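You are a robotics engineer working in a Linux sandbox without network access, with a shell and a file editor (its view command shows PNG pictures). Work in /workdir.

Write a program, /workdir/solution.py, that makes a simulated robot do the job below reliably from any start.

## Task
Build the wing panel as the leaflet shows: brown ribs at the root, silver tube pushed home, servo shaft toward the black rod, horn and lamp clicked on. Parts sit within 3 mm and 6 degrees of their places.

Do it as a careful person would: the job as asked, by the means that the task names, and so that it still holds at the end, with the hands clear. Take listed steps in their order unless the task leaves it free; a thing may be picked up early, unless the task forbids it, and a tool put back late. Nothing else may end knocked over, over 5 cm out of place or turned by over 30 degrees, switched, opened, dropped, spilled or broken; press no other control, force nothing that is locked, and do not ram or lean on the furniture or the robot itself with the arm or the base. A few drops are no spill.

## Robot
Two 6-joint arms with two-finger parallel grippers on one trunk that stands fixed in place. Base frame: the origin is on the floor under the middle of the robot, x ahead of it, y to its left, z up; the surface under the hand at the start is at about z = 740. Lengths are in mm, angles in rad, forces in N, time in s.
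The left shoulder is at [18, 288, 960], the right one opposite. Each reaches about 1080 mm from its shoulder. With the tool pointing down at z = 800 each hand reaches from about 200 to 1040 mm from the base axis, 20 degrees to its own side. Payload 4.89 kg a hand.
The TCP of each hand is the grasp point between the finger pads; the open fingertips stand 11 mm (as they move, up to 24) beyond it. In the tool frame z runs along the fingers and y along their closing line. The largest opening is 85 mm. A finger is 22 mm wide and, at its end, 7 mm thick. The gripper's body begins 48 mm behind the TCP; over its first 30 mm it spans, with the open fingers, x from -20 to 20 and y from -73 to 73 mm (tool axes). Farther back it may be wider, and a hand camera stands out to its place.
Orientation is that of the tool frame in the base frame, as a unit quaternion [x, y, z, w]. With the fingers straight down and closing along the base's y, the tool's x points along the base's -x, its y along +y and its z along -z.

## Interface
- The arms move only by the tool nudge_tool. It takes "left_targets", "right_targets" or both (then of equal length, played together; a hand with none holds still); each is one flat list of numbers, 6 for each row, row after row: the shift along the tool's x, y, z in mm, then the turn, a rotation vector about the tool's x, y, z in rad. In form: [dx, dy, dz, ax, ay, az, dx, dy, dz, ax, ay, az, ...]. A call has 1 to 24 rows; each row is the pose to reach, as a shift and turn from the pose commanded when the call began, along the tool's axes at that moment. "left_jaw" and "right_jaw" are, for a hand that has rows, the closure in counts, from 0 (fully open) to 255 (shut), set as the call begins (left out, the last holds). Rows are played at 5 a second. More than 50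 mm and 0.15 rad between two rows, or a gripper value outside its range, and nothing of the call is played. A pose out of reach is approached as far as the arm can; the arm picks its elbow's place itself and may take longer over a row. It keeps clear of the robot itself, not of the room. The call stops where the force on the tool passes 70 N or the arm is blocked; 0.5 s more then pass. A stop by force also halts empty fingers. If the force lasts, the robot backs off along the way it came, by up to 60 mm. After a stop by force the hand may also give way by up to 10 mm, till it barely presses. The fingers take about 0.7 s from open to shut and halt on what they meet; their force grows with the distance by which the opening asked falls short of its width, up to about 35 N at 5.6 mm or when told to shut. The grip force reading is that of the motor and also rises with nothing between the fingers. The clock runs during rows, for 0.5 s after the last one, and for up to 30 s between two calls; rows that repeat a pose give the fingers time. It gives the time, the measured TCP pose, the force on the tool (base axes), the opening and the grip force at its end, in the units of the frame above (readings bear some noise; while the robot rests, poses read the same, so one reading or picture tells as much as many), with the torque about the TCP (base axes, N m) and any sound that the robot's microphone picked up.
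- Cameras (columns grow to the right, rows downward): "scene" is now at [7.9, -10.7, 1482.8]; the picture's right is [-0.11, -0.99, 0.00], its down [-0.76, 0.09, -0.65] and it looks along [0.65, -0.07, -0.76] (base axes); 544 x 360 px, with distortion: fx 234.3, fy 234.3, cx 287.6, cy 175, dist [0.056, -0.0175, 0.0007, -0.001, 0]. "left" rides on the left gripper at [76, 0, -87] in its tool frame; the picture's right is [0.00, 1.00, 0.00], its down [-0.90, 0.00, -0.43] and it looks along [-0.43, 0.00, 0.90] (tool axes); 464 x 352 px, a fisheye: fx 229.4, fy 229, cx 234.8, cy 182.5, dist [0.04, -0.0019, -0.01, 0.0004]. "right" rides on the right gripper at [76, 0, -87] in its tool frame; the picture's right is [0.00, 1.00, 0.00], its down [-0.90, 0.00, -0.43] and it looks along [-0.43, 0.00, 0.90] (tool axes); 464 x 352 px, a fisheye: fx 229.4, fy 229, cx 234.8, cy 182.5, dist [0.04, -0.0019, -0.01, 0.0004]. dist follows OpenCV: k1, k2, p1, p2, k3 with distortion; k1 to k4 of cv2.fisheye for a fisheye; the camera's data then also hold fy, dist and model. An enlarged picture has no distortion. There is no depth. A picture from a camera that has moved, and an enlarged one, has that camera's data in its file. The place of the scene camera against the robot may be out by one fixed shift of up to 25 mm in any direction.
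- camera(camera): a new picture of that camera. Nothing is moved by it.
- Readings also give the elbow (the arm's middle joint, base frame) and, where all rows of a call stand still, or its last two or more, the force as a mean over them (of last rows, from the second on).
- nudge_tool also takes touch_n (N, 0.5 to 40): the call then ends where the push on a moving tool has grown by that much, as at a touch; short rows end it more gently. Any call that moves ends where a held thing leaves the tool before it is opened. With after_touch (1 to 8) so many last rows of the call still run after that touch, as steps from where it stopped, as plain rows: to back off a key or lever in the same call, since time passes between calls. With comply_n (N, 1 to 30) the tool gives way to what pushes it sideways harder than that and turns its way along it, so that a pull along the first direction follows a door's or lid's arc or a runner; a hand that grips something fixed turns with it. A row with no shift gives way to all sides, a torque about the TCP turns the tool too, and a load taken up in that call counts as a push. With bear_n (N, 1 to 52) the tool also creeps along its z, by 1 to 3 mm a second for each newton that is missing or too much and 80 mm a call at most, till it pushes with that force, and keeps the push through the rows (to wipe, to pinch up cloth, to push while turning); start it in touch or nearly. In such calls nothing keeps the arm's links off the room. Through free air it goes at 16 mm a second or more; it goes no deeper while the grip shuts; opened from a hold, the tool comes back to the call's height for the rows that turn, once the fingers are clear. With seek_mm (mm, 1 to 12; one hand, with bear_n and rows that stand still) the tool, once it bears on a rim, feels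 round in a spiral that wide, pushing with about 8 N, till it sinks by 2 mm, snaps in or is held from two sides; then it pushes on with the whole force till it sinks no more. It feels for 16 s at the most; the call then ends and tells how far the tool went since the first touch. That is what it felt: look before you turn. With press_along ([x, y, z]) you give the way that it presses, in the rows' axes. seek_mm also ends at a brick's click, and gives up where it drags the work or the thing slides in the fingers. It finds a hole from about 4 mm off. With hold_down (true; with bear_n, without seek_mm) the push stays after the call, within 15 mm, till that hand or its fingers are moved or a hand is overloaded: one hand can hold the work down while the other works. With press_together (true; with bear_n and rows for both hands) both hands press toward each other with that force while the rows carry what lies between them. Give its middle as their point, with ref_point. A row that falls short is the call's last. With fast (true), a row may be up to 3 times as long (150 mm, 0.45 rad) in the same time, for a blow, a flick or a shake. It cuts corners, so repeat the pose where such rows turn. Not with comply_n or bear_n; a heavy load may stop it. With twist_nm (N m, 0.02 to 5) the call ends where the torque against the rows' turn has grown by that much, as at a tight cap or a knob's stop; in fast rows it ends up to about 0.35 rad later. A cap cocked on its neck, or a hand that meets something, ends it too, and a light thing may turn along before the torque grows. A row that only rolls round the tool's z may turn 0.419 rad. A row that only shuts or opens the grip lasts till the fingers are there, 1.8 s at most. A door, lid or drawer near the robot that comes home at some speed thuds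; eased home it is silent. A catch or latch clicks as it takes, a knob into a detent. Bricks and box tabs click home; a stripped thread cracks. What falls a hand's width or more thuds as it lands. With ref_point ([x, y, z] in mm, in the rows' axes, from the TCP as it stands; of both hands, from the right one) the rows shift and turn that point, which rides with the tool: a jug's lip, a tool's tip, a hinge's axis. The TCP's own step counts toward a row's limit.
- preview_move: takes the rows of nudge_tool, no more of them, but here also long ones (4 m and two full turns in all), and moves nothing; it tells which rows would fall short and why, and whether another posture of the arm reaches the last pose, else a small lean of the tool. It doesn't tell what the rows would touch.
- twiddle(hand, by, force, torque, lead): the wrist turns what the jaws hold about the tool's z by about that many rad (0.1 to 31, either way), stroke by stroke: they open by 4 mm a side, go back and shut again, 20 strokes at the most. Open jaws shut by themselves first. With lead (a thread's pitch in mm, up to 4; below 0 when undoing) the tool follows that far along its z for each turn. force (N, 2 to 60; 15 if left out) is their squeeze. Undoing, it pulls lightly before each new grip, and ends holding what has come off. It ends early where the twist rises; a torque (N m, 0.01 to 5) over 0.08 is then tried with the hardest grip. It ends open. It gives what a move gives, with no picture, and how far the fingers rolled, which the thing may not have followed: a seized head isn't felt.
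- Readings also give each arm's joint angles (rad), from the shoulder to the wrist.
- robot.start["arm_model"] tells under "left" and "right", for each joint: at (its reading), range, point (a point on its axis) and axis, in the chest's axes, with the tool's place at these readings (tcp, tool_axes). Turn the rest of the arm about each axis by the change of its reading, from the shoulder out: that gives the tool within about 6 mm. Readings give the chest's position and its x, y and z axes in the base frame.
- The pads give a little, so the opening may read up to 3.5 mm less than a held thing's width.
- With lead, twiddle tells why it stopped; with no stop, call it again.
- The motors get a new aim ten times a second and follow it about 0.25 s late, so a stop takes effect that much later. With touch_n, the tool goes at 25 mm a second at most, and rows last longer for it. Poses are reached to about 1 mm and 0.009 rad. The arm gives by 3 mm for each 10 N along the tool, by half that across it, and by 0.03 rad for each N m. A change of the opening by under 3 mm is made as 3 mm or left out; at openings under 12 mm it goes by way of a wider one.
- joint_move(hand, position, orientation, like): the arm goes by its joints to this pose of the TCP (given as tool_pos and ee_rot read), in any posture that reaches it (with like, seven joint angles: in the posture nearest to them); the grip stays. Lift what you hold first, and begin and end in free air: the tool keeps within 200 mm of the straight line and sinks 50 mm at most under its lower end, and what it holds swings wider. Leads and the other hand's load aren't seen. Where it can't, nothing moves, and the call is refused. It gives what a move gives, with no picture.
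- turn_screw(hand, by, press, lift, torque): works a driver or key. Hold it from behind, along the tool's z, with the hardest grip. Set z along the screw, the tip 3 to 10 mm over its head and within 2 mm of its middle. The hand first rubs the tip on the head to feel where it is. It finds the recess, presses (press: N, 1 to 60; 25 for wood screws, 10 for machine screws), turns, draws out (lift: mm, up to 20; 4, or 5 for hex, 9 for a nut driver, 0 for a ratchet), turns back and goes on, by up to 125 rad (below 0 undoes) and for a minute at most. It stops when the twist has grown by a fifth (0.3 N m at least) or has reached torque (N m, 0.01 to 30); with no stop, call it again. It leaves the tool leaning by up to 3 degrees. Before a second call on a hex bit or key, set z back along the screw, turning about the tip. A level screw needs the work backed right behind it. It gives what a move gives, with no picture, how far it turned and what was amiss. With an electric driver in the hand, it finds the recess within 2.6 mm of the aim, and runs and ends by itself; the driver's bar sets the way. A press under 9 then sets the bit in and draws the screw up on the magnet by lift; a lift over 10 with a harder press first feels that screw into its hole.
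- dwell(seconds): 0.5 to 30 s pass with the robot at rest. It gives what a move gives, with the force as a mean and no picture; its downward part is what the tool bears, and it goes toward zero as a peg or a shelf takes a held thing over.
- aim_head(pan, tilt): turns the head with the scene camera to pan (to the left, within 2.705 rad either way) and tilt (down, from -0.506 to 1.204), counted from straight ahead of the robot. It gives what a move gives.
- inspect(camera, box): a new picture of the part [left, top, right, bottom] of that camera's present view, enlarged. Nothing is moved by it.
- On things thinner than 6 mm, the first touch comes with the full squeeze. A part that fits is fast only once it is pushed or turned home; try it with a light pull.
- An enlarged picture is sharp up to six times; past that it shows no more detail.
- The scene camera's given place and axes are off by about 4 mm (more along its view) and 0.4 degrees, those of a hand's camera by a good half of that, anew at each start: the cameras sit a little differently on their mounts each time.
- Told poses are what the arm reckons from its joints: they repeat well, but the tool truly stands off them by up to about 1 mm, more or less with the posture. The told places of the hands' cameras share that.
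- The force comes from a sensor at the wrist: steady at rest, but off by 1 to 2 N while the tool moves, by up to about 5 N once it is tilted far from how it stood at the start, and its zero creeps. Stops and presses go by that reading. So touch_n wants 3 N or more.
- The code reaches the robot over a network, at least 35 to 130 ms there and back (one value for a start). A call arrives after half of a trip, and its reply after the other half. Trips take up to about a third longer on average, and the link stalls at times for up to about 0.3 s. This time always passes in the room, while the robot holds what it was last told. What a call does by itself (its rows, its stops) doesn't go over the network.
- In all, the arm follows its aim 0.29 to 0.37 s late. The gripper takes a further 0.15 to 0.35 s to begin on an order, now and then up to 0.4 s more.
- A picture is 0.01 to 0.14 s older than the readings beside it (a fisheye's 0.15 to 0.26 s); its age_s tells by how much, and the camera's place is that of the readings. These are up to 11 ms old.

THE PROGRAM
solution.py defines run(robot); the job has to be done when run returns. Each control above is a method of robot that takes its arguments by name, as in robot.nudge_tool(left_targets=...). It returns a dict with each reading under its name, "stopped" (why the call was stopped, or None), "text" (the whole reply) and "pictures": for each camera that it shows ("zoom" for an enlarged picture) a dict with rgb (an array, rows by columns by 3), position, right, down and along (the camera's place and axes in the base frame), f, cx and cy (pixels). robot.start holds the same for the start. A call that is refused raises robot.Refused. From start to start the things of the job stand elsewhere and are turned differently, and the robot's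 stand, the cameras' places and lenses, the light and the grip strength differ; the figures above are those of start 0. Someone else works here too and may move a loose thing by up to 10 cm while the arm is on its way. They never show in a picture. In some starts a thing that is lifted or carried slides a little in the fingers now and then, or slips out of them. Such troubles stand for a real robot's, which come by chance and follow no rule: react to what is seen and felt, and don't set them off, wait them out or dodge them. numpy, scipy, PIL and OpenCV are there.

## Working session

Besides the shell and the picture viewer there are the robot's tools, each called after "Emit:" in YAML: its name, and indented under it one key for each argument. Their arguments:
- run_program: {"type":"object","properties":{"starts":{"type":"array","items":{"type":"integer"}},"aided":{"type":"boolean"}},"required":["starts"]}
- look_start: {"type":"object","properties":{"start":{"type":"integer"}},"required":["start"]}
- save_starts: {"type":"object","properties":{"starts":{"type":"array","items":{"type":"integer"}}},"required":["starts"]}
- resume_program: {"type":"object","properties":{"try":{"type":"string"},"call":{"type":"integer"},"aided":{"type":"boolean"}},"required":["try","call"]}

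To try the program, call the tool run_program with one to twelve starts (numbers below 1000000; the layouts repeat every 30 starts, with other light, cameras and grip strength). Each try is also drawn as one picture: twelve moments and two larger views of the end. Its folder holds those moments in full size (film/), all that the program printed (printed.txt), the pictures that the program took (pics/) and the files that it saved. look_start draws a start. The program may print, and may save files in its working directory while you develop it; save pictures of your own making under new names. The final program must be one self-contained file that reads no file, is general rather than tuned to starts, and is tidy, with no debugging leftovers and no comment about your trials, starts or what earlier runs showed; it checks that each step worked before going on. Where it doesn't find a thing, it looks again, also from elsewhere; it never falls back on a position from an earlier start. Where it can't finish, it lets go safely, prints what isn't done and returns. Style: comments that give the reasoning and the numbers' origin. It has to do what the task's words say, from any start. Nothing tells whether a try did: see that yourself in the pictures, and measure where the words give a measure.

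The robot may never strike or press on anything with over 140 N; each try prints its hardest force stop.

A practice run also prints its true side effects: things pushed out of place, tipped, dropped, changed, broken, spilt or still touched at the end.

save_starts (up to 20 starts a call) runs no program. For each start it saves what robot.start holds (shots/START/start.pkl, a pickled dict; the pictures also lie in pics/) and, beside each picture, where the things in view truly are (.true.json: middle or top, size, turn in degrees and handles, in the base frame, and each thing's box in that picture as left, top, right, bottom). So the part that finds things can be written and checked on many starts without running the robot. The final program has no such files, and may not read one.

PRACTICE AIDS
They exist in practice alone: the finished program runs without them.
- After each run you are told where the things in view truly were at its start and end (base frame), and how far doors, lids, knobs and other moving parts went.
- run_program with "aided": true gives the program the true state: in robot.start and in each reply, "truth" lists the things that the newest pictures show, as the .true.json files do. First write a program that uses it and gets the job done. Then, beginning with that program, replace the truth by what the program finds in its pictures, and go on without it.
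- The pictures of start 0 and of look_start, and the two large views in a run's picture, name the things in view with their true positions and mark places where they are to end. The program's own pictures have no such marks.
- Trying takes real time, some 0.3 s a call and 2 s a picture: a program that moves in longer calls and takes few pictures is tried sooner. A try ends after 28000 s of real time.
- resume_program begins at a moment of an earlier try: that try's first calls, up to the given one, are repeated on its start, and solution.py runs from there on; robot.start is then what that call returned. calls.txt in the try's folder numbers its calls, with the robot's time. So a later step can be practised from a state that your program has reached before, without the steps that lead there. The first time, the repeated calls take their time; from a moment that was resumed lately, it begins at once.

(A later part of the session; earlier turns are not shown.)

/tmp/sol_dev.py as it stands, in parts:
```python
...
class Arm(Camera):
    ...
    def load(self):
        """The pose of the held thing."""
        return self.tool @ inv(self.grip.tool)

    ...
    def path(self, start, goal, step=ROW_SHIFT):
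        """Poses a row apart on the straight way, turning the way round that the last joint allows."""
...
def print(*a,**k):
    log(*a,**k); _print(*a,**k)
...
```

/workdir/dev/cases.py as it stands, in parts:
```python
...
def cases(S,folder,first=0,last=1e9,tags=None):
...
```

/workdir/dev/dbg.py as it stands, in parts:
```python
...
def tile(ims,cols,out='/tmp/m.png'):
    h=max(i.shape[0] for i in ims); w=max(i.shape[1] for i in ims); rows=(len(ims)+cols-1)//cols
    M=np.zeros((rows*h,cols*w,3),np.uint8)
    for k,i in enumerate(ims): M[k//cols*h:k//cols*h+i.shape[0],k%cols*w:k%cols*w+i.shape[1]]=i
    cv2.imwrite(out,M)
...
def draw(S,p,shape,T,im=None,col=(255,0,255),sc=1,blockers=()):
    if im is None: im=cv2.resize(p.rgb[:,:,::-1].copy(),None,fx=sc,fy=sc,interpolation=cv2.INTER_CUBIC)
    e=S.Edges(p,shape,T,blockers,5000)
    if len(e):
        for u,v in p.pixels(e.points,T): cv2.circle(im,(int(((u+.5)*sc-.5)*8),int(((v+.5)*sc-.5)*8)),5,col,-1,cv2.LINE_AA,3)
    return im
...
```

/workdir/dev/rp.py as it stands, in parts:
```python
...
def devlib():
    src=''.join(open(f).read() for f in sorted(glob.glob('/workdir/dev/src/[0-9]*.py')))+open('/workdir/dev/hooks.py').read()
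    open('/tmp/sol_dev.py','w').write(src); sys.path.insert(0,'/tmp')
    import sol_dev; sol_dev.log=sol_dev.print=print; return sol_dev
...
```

```bash
cd /workdir; sed -n '/== silver tube/,/== servo mount/p' runs/021_start8/log.txt | cut -c1-230; echo; sed -n '/== silver tube/,/== servo mount/p' runs/021_start1/log.txt | cut -c1-230
```

```text
== silver tube call 555 t 666.9
     ways [0.62, 0.6]
   sight [-2.02 -0.33 -0.03  0.    0.02 -0.38] 0.62
   drag left [ 33.34 195.01  45.82] [14.71  2.95  0.  ] call 561
   dragged [14.89  2.08 -0.07] [-0.9, -0.1, 4.1] None
     near 0.45 [ 0.32  0.06  0.07  0.   -0.   -0.  ] far 0.45 [ 0.28  0.05  0.07  0.   -0.    0.  ]
   spots [(0.3, array([ 37., 198.])), (2.8, array([  61., -179.])), (3.5, array([113., -79.])), (3.9, array([ -44., -147.])), (4.8, array([ 115., -260.])), (5.0, array([ 123., -363.]))]
     near 0.09 [-0.12 -0.54  0.14 -0.   -0.   -0.05] far 0.09 [-2.02 -1.02 -0.57 -0.    0.    0.01]
     fits [(1.24, 0.79), (1.22, 0.78), (1.22, 0.79), (1.22, 0.8), (1.22, 0.8)] cover 0.97 odd 0.04
   discover [ 37. 198.  15.] 0.79 (array([ 43.23, 196.42,  20.3 ]), array([-0.98, -0.21,  0.02]), array([-0.21,  0.98,  0.01])) call 583
     ways [0.57, 0.52]
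   sight [-0.63 -0.05 -0.01 -0.01 -0.01 -0.8 ] 0.57
   drag left [ 43.84 196.6   48.29] [-14.7   -2.97   0.  ] call 587
   dragged [-13.31  -3.18  -2.32] [2.6, -0.1, 5.3] None
     near 0.45 [-0.09  0.06  0.12  0.   -0.   -0.01] far 0.45 [-0.11  0.04  0.14  0.   -0.   -0.01]
   spots [(0.2, array([ 27., 195.])), (2.8, array([  61., -180.])), (3.3, array([113., -93.])), (3.8, array([ -43., -145.])), (4.8, array([ 121., -363.])), (5.3, array([ 115., -272.]))]
     near 0.09 [-0.05 -0.39  0.11 -0.   -0.   -0.02] far 0.09 [-1.66 -0.85 -0.64 -0.    0.    0.02]
     fits [(1.25, 0.81), (1.24, 0.82), (1.24, 0.82), (1.23, 0.79), (1.22, 0.79)] cover 0.98 odd 0.06
   discover [ 27. 195.  15.] 0.81 (array([ 32.23, 193.84,  20.  ]), array([-0.98, -0.21,  0.01]), array([-0.2 ,  0.94,  0.27])) call 609
     ways [0.54, 0.47]
   sight [-0.84  0.68  0.19 -0.   -0.01 -0.12] 0.54
   grasp right [85.  0.  4.] dir [-0.72  0.   -0.7 ] w 8.0 lean 0.83 roll 2.41 cost 5.6 call 620
   closed 8.0 miss [-0.18 -0.22  0.6  -0.16 -0.13  0.09] force [-0.3, -0.9, 3.0]
     near 0.33 [ 0.2   0.13 -0.62 -0.    0.45 -0.22] far 0.54 [  5.58  -0.49 -10.11  -0.41  -3.34   0.53]
   meeting [  5.58  -0.49 -10.11  -0.41  -3.34   0.53] 0.54
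   grasp left [-82.   0.   4.] dir [ 0.72 -0.   -0.7 ] w 8.0 lean 0.86 roll 1.63 cost 3.3 call 637
   closed 7.1 miss [ 0.05  0.32  0.08 -0.28 -0.05  0.05] force [2.4, 2.1, -1.2]
     near 0.52 [ 0.76 -0.39 -0.98  0.    0.    0.12] far 0.5 [ 0.84 -0.84 -1.25  0.    0.    0.14]
     near 0.47 [-0.17  0.1  -0.34  0.   -0.    0.02] far 0.46 [ 0.26  0.25 -0.83  0.   -0.    0.02]
     near 0.19 [-0.34  0.29 -0.22  0.    0.13  0.05] far 0.34 [ 7.02  0.16  7.26  0.   -2.16 -0.02]
   held [ 7.02  0.16  7.26  0.   -2.16 -0.02] 0.34 jig [668.4  265.33 738.05] call 654
     near 0.52 [ 0.07 -0.2   0.06  0.    0.    0.05] far 0.51 [ 0.07 -0.33 -0.01  0.    0.    0.04]
     near 0.46 [ 0.01  0.01 -0.03  0.   -0.    0.  ] far 0.46 [ 0.09  0.05 -0.13  0.   -0.   -0.01]
     near 0.28 [ 0.01  0.37 -0.04 -0.    0.01  0.12] far 0.36 [ 2.42  0.34  3.32 -0.   -1.12  0.13]
   held [ 2.42  0.34  3.32 -0.   -1.12  0.13] 0.36 jig [668.47 265.13 738.11] call 658
     near 0.52 [ 0.07 -0.28  0.18  0.    0.    0.03] far 0.52 [ 0.05 -0.33  0.14  0.    0.    0.02]
     near 0.46 [ 0.06  0.02 -0.05  0.   -0.    0.01] far 0.46 [ 0.15  0.06 -0.15  0.   -0.    0.  ]
     near 0.3 [-0.02  0.09 -0.33  0.    0.15  0.05] far 0.39 [-1.92 -0.3  -3.62  0.    6.24 -0.21]
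   held [-1.92 -0.3  -3.62  0.    6.24 -0.21] 0.39 jig [668.54 264.85 738.28] call 662
     near 0.5 [ 0.   -0.63 -0.13  0.    0.   -0.03] far 0.49 [ 0.02 -0.81 -0.22  0.    0.   -0.02]
     near 0.47 [ 0.02 -0.02 -0.05  0.   -0.    0.01] far 0.47 [ 0.08  0.01 -0.13  0.   -0.   -0.  ]
     near 0.39 [-0.1   0.16 -0.52 -0.02  0.27  0.  ] far 0.39 [ 0.45  0.24 -0.67 -0.02  0.39  0.02]
   held [-0.1   0.16 -0.52 -0.02  0.27  0.  ] 0.39 jig [668.54 264.22 738.16] call 666
   feel [0.14 0.11] [ 0.09 -0.32 -0.48 -0.13  0.08  0.08] [2.3, 2.4, -1.5]
     near 0.5 [-0.14  0.66 -0.14  0.    0.   -0.14] far 0.51 [-0.13  0.68 -0.14  0.    0.   -0.15]
     near 0.46 [ 0.08 -0.31  0.22  0.   -0.   -0.02] far 0.46 [ 0.15 -0.29  0.2  -0.   -0.   -0.04]
     near 0.37 [-0.3  -0.29 -0.09  0.    0.08  0.26] far 0.39 [ 8.22 -0.34 -1.31 -0.01 -0.76  0.54]
   placed [-0.3  -0.29 -0.09  0.    0.08  0.26] 0.37
== servo mount call 680 t 952.5

== silver tube call 394 t 508.1
     ways [0.58, 0.56]
   sight [-1.76  0.17  0.05  0.    0.07 -0.19] 0.58
   grasp left [85.  0.  4.] dir [-0.72  0.   -0.7 ] w 8.0 lean 0.8 roll -0.06 cost 4.4 call 402
   closed 7.6 miss [ 0.47  0.41  0.14  0.17  0.03 -0.07] force [-1.3, -0.4, -0.3]
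     near 0.5 [-0.65 -0.24  0.78 -0.   -0.   -0.1 ] far 0.5 [-0.67 -0.17  0.82 -0.   -0.   -0.1 ]
     near 0.52 [ 0.19  0.03 -0.17  0.   -0.    0.01] far 0.51 [ 0.77  0.2  -0.77  0.   -0.   -0.01]
     near 0.35 [-0.32 -0.43  0.62 -0.    0.29  0.15] far 0.39 [-0.09 -0.41  1.51 -0.   -0.3   0.11]
   held [-0.32 -0.43  0.62 -0.    0.29  0.15] 0.35 jig [668.43 214.46 738.85] call 416
     near 0.54 [-0.24 -0.25  0.03  0.   -0.    0.02] far 0.54 [-0.24 -0.29  0.01 -0.   -0.    0.02]
     near 0.51 [ 0.11  0.06 -0.09  0.   -0.   -0.01] far 0.51 [ 0.31  0.12 -0.32  0.   -0.   -0.02]
     near 0.32 [-0.34  0.41  0.26  0.    0.04 -0.21] far 0.34 [ 0.37  0.44  1.01  0.   -0.32 -0.26]
   held [-0.34  0.41  0.26  0.    0.04 -0.21] 0.32 jig [668.19 214.21 738.88] call 420
   feel [-0.14 -0.02] [-0.56  0.16 -0.3  -0.17 -0.11 -0.06] [0.2, -2.1, 1.4]
     near 0.53 [ 0.3   0.43 -0.24 -0.   -0.    0.14] far 0.53 [ 0.29  0.42 -0.25 -0.   -0.    0.15]
     near 0.52 [-0.32 -0.1   0.33  0.   -0.   -0.01] far 0.51 [-0.58 -0.16  0.64 -0.   -0.   -0.01]
     near 0.37 [ 0.04  0.13 -0.11 -0.   -0.06  0.01] far 0.44 [-0.82 -0.   -0.57 -0.04 -0.23 -0.09]
   placed [-0.82 -0.   -0.57 -0.04 -0.23 -0.09] 0.44
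== servo mount call 434 t 569.4
```

```bash
cd /workdir; cat dev/rp.py | head -70; python dev/cases.py runs/021_start8 652 667 3 0.8 confirm
```

```text
"""rp.py folder state_call upto [cols] [scale] [tags]: replays a part of a run with the present code, drawing the fits"""
import sys,os,glob,importlib.util; sys.path.insert(0,'/workdir/dev')
from dbg import *
def devlib():
    src=''.join(open(f).read() for f in sorted(glob.glob('/workdir/dev/src/[0-9]*.py')))+open('/workdir/dev/hooks.py').read()
    open('/tmp/sol_dev.py','w').write(src); sys.path.insert(0,'/tmp')
    import sol_dev; sol_dev.log=sol_dev.print=print; return sol_dev
def load(S,folder,call,upto=None,base=0):
    r=Replay(folder,upto); r.n=call-base
    b=S.restore(open(f'{folder}/state_{call}.pkl','rb').read(),r); return b
if __name__=='__main__':
    S=devlib(); folder=sys.argv[1]; call=int(sys.argv[2]); upto=int(sys.argv[3]); cols=int(sys.argv[4]) if len(sys.argv)>4 else 4
    sc=float(sys.argv[5]) if len(sys.argv)>5 else 1; tags=sys.argv[6].split(',') if len(sys.argv)>6 else None
    base=min(int(f.split('_')[-1][:-4]) for f in glob.glob(folder+'/state_*.pkl')); base=base if records(folder)[0][2].get('clock',0)>1 else 0
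    b=load(S,folder,call,upto-base,base); ims=[]
    def show(n,tag,pictures,items):
        if tags and tag not in tags: return
        for p in pictures:
            im=None
            for (sh,T,bl),c in zip(items,((255,0,255),(0,255,255))): im=draw(S,p,sh,T,im,c,sc,bl)
            cv2.putText(im,f'{b.link.robot.n+base} {tag}',(3,14),0,.5,(0,0,255),1); ims.append(im)
    S.SHOW[0]=show
    try: b.build()
    except (End,S.Trouble) as e: print(e)
    if ims: tile(ims,cols)
```

View /tmp/m.png

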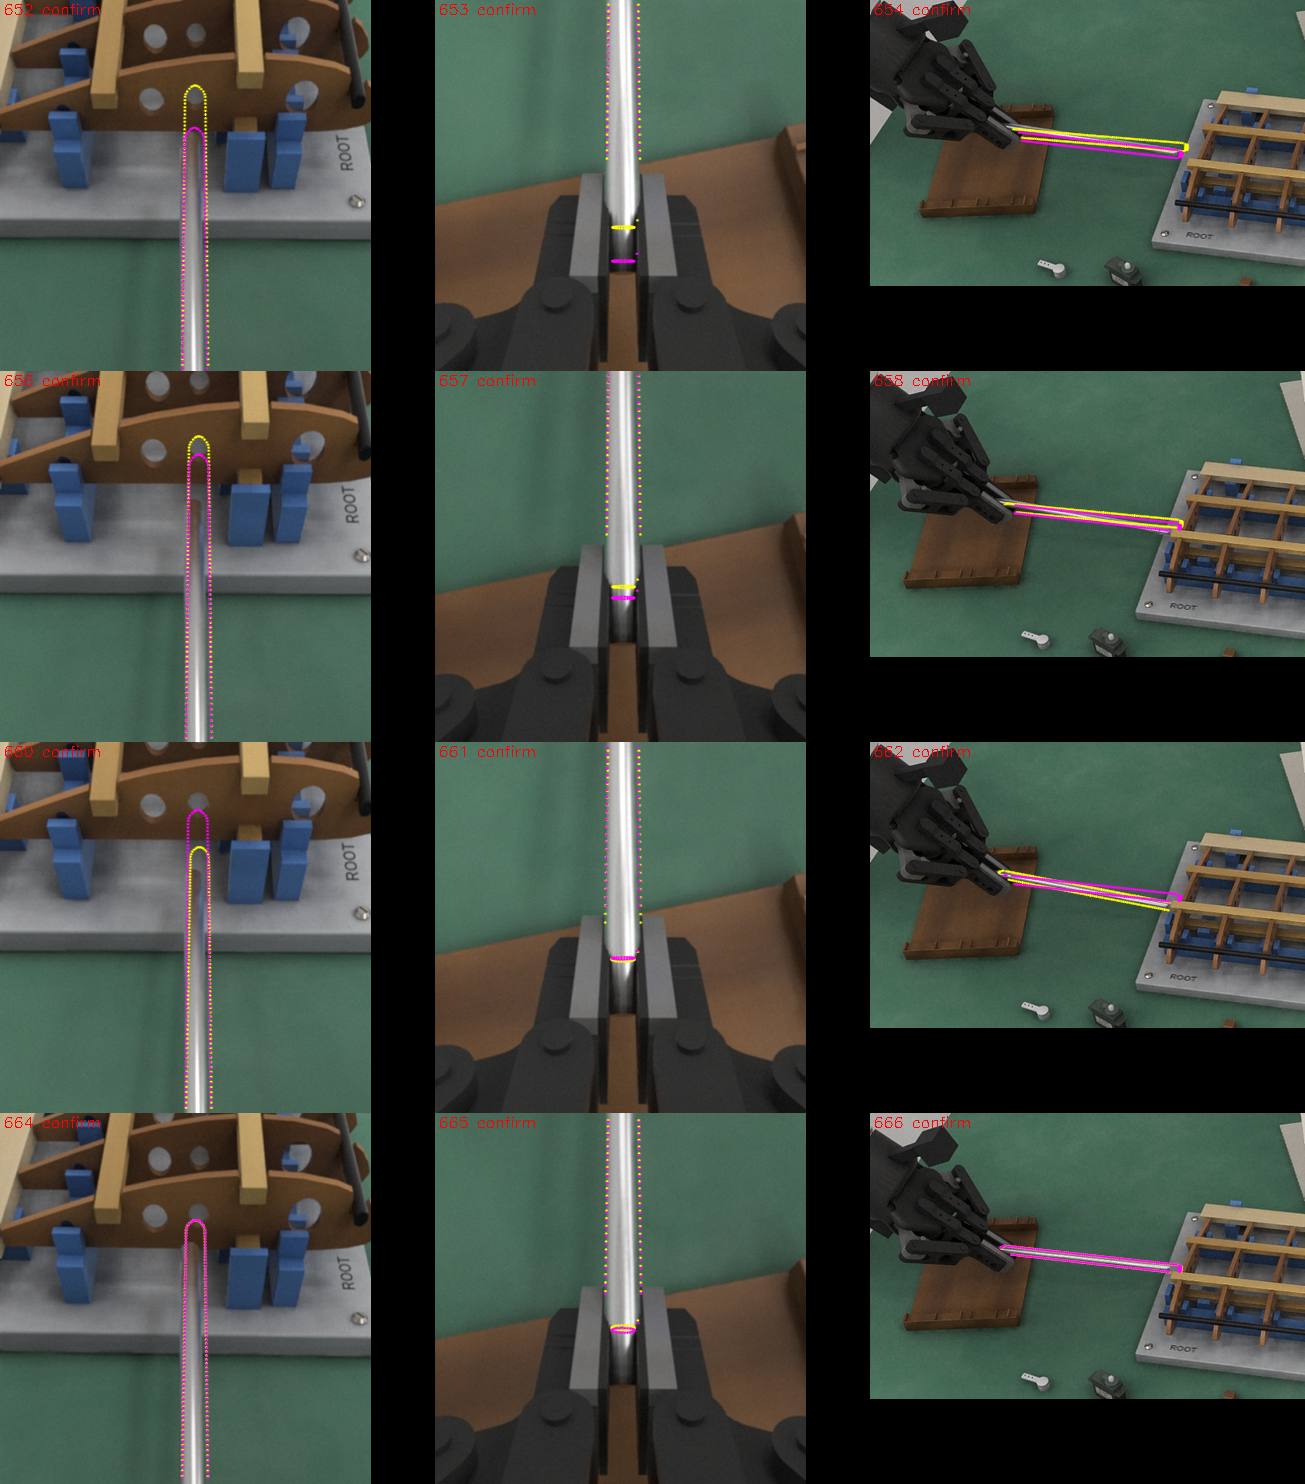

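```bash
cd /workdir; ls shots | tr '\n' ' '; echo; ls shots/8 shots/8/pics; python - <<'E'
import json,glob
d=json.load(open(sorted(glob.glob('shots/8/pics/*scene.true.json'))[0]))
print(type(d), d.keys() if isinstance(d,dict) else len(d))
t=d['things'] if isinstance(d,dict) and 'things' in d else d
print(json.dumps(t,indent=0)[:900].replace('\n',' '))
E
```

```text
0 1 10 11 12 13 14 15 16 17 18 19 2 3 4 5 6 7 8 9 
shots/8:
pics
start.pkl

shots/8/pics:
000_left.json
000_left.png
000_left.true.json
000_right.json
000_right.png
000_right.true.json
000_scene.json
000_scene.png
000_scene.true.json
<class 'dict'> dict_keys(['time_s', 'things'])
[ { "name": "spruce spar", "centre": [ 480.0, 103.0, 757.0 ], "size": [ 350.0, 10.0, 6.0 ], "yaw": -93.0, "tilt": 0, "foot_top_z": [ 754.0, 760.0 ], "box": [ 255, 178, 338, 200 ] }, { "name": "spruce spar", "centre": [ 514.0, 101.0, 757.0 ], "size": [ 350.0, 10.0, 6.0 ], "yaw": -93.0, "tilt": 0, "foot_top_z": [ 754.0, 760.0 ], "box": [ 257, 173, 340, 193 ] }, { "name": "spruce spar", "centre": [ 548.0, 99.0, 757.0 ], "size": [ 350.0, 10.0, 6.0 ], "yaw": -93.0, "tilt": 0, "foot_top_z": [ 754.0, 760.0 ], "box": [ 260, 167, 341, 186 ] }, { "name": "plywood rib", "centre": [ 753.0, -272.0, 759.0 ], "size": [ 4.0, 170.0, 28.0 ], "yaw": -86.0, "tilt": 0, "foot_top_z": [ 745.0, 773.0 ], "box": [ 384, 144, 391, 170 ] }, { "name": "plywood rib", "centre": [ 748.0, -182.0, 759.0 ], "size": [ 4.0, 170.0, 28.0 ], "yaw": -86.0, "tilt": 0, "foot_top_z": [ 745.0, 773.0 ], "box": [ 365, 141, 370, 168 ] 
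```

```bash
cd /workdir; python - <<'E'
import json,glob
for s in range(20):
    T={}
    for f in sorted(glob.glob(f'shots/{s}/pics/*.true.json')):
        for t in json.load(open(f))['things']: T.setdefault(t['name'],{})[tuple(t['centre'])]=t
    if s==0: print({k:len(v) for k,v in T.items()})
    def g(n): 
        k=[k for k in T if n in k]
        return [(int(t['centre'][0]),int(t['centre'][1]),int(t['yaw'])) for kk in k for t in T[kk].values()]
    print(s,'jig',g('jig'),'tube',g('tube'),'rod',g('rod'),'strip',g('trailing') or g('strip'),'spar',g('spruce')[1:2])
E
```

```text
{'spruce spar': 3, 'plywood rib': 3, 'balsa rib': 4, 'white wing tip': 1, 'carbon rod': 1, 'aluminium joiner tube': 1, 'trailing edge strip': 1, 'servo mount': 1, 'aileron servo': 1}
0 jig [] tube [(675, 322, -3)] rod [(676, 358, -3)] strip [(678, 401, -3)] spar [(579, -56, -89)]
1 jig [] tube [(663, 403, 4)] rod [(660, 439, 4)] strip [(658, 482, 4)] spar [(525, 55, -92)]
2 jig [] tube [(679, 307, 0)] rod [(679, 343, 0)] strip [(680, 386, 0)] spar [(528, -50, -90)]
3 jig [] tube [(669, 429, 19)] rod [(657, 462, 19)] strip [(643, 503, 19)] spar [(528, 50, -90)]
4 jig [] tube [(638, 337, -5)] rod [(641, 372, -5)] strip [(645, 415, -5)] spar [(460, 34, -90)]
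5 jig [] tube [(756, 411, 4)] rod [(753, 447, 4)] strip [(751, 490, 4)] spar [(521, 120, -90)]
6 jig [] tube [(646, 481, -5)] rod [(649, 517, -5)] strip [(653, 560, -5)] spar [(461, 116, -89)]
7 jig [] tube [(708, 388, 4)] rod [(705, 423, 4)] strip [(703, 467, 4)] spar [(523, -28, -95)]
8 jig [] tube [(700, 459, 11)] rod [(693, 494, 11)] strip [(685, 537, 11)] spar [(514, 101, -93)]
9 jig [] tube [(780, 284, 13)] rod [(772, 319, 13)] strip [(762, 361, 13)] spar [(519, -35, -89)]
10 jig [] tube [(712, 399, -16)] rod [(722, 434, -16)] strip [(734, 475, -16)] spar [(469, 18, -92)]
11 jig [] tube [(711, 386, -11)] rod [(718, 421, -11)] strip [(727, 463, -11)] spar [(568, 43, -84)]
12 jig [] tube [(818, 415, 10)] rod [(811, 450, 10)] strip [(803, 493, 10)] spar [(614, 81, -87)]
13 jig [] tube [(613, 475, 6)] rod [(609, 510, 6)] strip [(605, 553, 6)] spar [(473, 96, -91)]
14 jig [] tube [(542, 457, 12)] rod [(535, 492, 12)] strip [(526, 534, 12)] spar [(416, 121, -85)]
15 jig [] tube [(666, 406, 7)] rod [(661, 441, 7)] strip [(656, 484, 7)] spar [(518, 53, -90)]
16 jig [] tube [(679, 392, 14)] rod [(670, 427, 14)] strip [(660, 469, 14)] spar [(423, 73, -94)]
17 jig [] tube [(782, 540, -13)] rod [(790, 575, -13)] strip [(800, 617, -13)] spar [(574, 179, -87)]
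18 jig [] tube [(672, 358, 3)] rod [(670, 393, 3)] strip [(668, 437, 3)] spar [(455, 15, -89)]
19 jig [] tube [(717, 458, -15)] rod [(726, 493, -15)] strip [(737, 534, -15)] spar [(506, 82, -90)]
```

```bash
cd /workdir; cat dev/dbg.py | head -80; cat > /tmp/t1.py <<'E'
import sys; sys.path.insert(0,'/workdir/dev')
from cases import *
S=devlib(); ims=[]
for folder,call in (('runs/021_start8',555),('runs/021_start1',394)):
    b=load(S,folder,call)
    for tray,rng in ((S.LONG_TRAY,(call,call+8)),(S.SPAR_TRAY,(38,48))):
        t=[t for t in b.things if t.shape is tray][0]
        for tag,pictures,items,extra in cases(S,folder,*rng,['sight']):
            for p in pictures[-1:]:
                ims.append(draw(S,p,tray,t.pose,None,(255,0,255),0.9,[]))
tile(ims,4)
E
python /tmp/t1.py
```

```text
import json,sys,glob,cv2,numpy as np
np.set_printoptions(precision=2,suppress=True,linewidth=170)
def lib(upto=99):
    src=''.join(open(f).read() for f in sorted(glob.glob('/workdir/dev/src/[0-9]*.py')) if int(f.split('/')[-1][:2])<=upto)
    open('/tmp/sol_lib.py','w').write(src); sys.path.insert(0,'/tmp')
    import sol_lib; return sol_lib
def loadpic(path):
    c=json.load(open(path+'.json')); c['rgb']=cv2.imread(path+'.png')[:,:,::-1].copy(); return c
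def tile(ims,cols,out='/tmp/m.png'):
    h=max(i.shape[0] for i in ims); w=max(i.shape[1] for i in ims); rows=(len(ims)+cols-1)//cols
    M=np.zeros((rows*h,cols*w,3),np.uint8)
    for k,i in enumerate(ims): M[k//cols*h:k//cols*h+i.shape[0],k%cols*w:k%cols*w+i.shape[1]]=i
    cv2.imwrite(out,M)
def truth(s):
    out={}
    for cam in('scene','left','right'):
        t=json.load(open(f'/workdir/shots/{s}/pics/000_{cam}.true.json')); t=t if isinstance(t,list) else t['things']
        for x in t: out[(x['name'],tuple(x['centre']))]=x
    return list(out.values())
def told(S,d):
    T=np.eye(4); T[:3,:3]=S.Rotation.from_matrix(np.c_[d['right'],d['down'],d['along']]).as_matrix(); T[:3,3]=d['position']; return T
def pic(S,path):
    d=loadpic(path); m=S.mat_colour(d['rgb']); return S.Picture(d['rgb'],d['f'],(d['cx'],d['cy']),S.frame(z=-740)@told(S,d),S.MAT if m is None else m)
def draw(S,p,shape,T,im=None,col=(255,0,255),sc=1,blockers=()):
    if im is None: im=cv2.resize(p.rgb[:,:,::-1].copy(),None,fx=sc,fy=sc,interpolation=cv2.INTER_CUBIC)
    e=S.Edges(p,shape,T,blockers,5000)
    if len(e):
        for u,v in p.pixels(e.points,T): cv2.circle(im,(int(((u+.5)*sc-.5)*8),int(((v+.5)*sc-.5)*8)),5,col,-1,cv2.LINE_AA,3)
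    return im
import pickle
def records(folder):
    out=[]; f=open(folder+'/rec.pkl','rb')
    while True:
        try: out.append(pickle.load(f))
        except Exception: return out
_files={}
def picfiles(folder):
    if folder not in _files:
        R=records(folder); files=sorted((f for f in glob.glob(folder+'/pics/*.png') if f.split('/')[-1][0].isdigit() and not f.split('/')[-1].startswith('000_')),key=lambda f:int(f.split('/')[-1].split('_')[0]))
        ns=[n for n,(name,k,r) in enumerate(R) if n and r['pictures']]
        _files[folder]=dict(zip(ns[::-1],files[::-1])) if len(files)!=len(ns) else dict(zip(ns,files))
    return _files[folder]
def unpack(r,folder,n):
    def rgb(k):
        im=cv2.imread(picfiles(folder)[n] if n else f'{folder}/pics/000_{k}.png'); return None if im is None else im[:,:,::-1].copy()
    r=dict(r); r['pictures']={k:{**v,'rgb':rgb(k)} for k,v in r['pictures'].items()}; return r
class End(BaseException): pass
class Replay:
    replay=True
    class Refused(Exception): pass
    def __init__(s,folder,upto=None):
        s.recs=records(folder); s.folder=folder; s.start=unpack(s.recs[0][2],folder,0); s.n=0; s.upto=upto
    def __getattr__(s,name):
        def f(**k):
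            s.n+=1
            if s.n>=len(s.recs) or (s.upto and s.n>s.upto): raise End('end of record')
            if s.recs[s.n][0]!=name: raise End(f'diverged at {s.n}: {name} vs {s.recs[s.n][0]}')
            return unpack(s.recs[s.n][2],s.folder,s.n)
        return f
NAMES={'spruce spar':('SPAR',0),'plywood rib':('RIB',90),'balsa rib':('RIB',90),'white wing tip':('TIP',90),'carbon rod':('ROD',0),'aluminium joiner tube':('TUBE',0),'trailing edge strip':('STRIP',0),'servo mount':('MOUNT',90),'aileron servo':('SERVO',0)}
def truepose(S,t):
    "pose of the part's model in the base frame (upright parts only)"
    sh,off=NAMES[t['name']]; sh=getattr(S,sh)
    return sh,S.frame(*t['centre'],np.radians(t['yaw']+off))@S.frame(*-sh.middle)
def silhouette(S,p,sh,T):
    m=np.zeros(p.rgb.shape[:2],np.uint8)
    for so in sh.solids: cv2.fillConvexPoly(m,cv2.convexHull((p.pixels(so,T).clip(-3000,3000)*16).astype(np.int32)),1,cv2.LINE_8,4)
    return m
def pano(S,folder,name='pano'):
    d=pickle.load(open(f'{folder}/{name}.pkl','rb')); rgb=cv2.imdecode(d['png'],1); return S.Picture(rgb,d['focal'],d['centre'],d['pose'],S.mat_colour(rgb))
def ortho(S,p,T,xr,yr,z,k=2):
    X,Y=np.meshgrid(np.arange(*xr,1/k),np.arange(*yr,1/k)); im=S.sample(p.rgb,p.pixels(np.dstack([X,Y,X*0+z]),T))[:,:,::-1].copy()
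    for x in range(int(np.ceil(xr[0]/10))*10,xr[1],10):
        for y in range(int(np.ceil(yr[0]/10))*10,yr[1],10): cv2.circle(im,(int((x-xr[0])*k),int((y-yr[0])*k)),2 if x%50==0 and y%50==0 else 0,(0,255,255) if x or y else (255,0,255),-1)
    return im

class Still:
    class Refused(Exception): pass
    def __init__(s,n): s.start=pickle.load(open(f'/workdir/shots/{n}/start.pkl','rb'))
```

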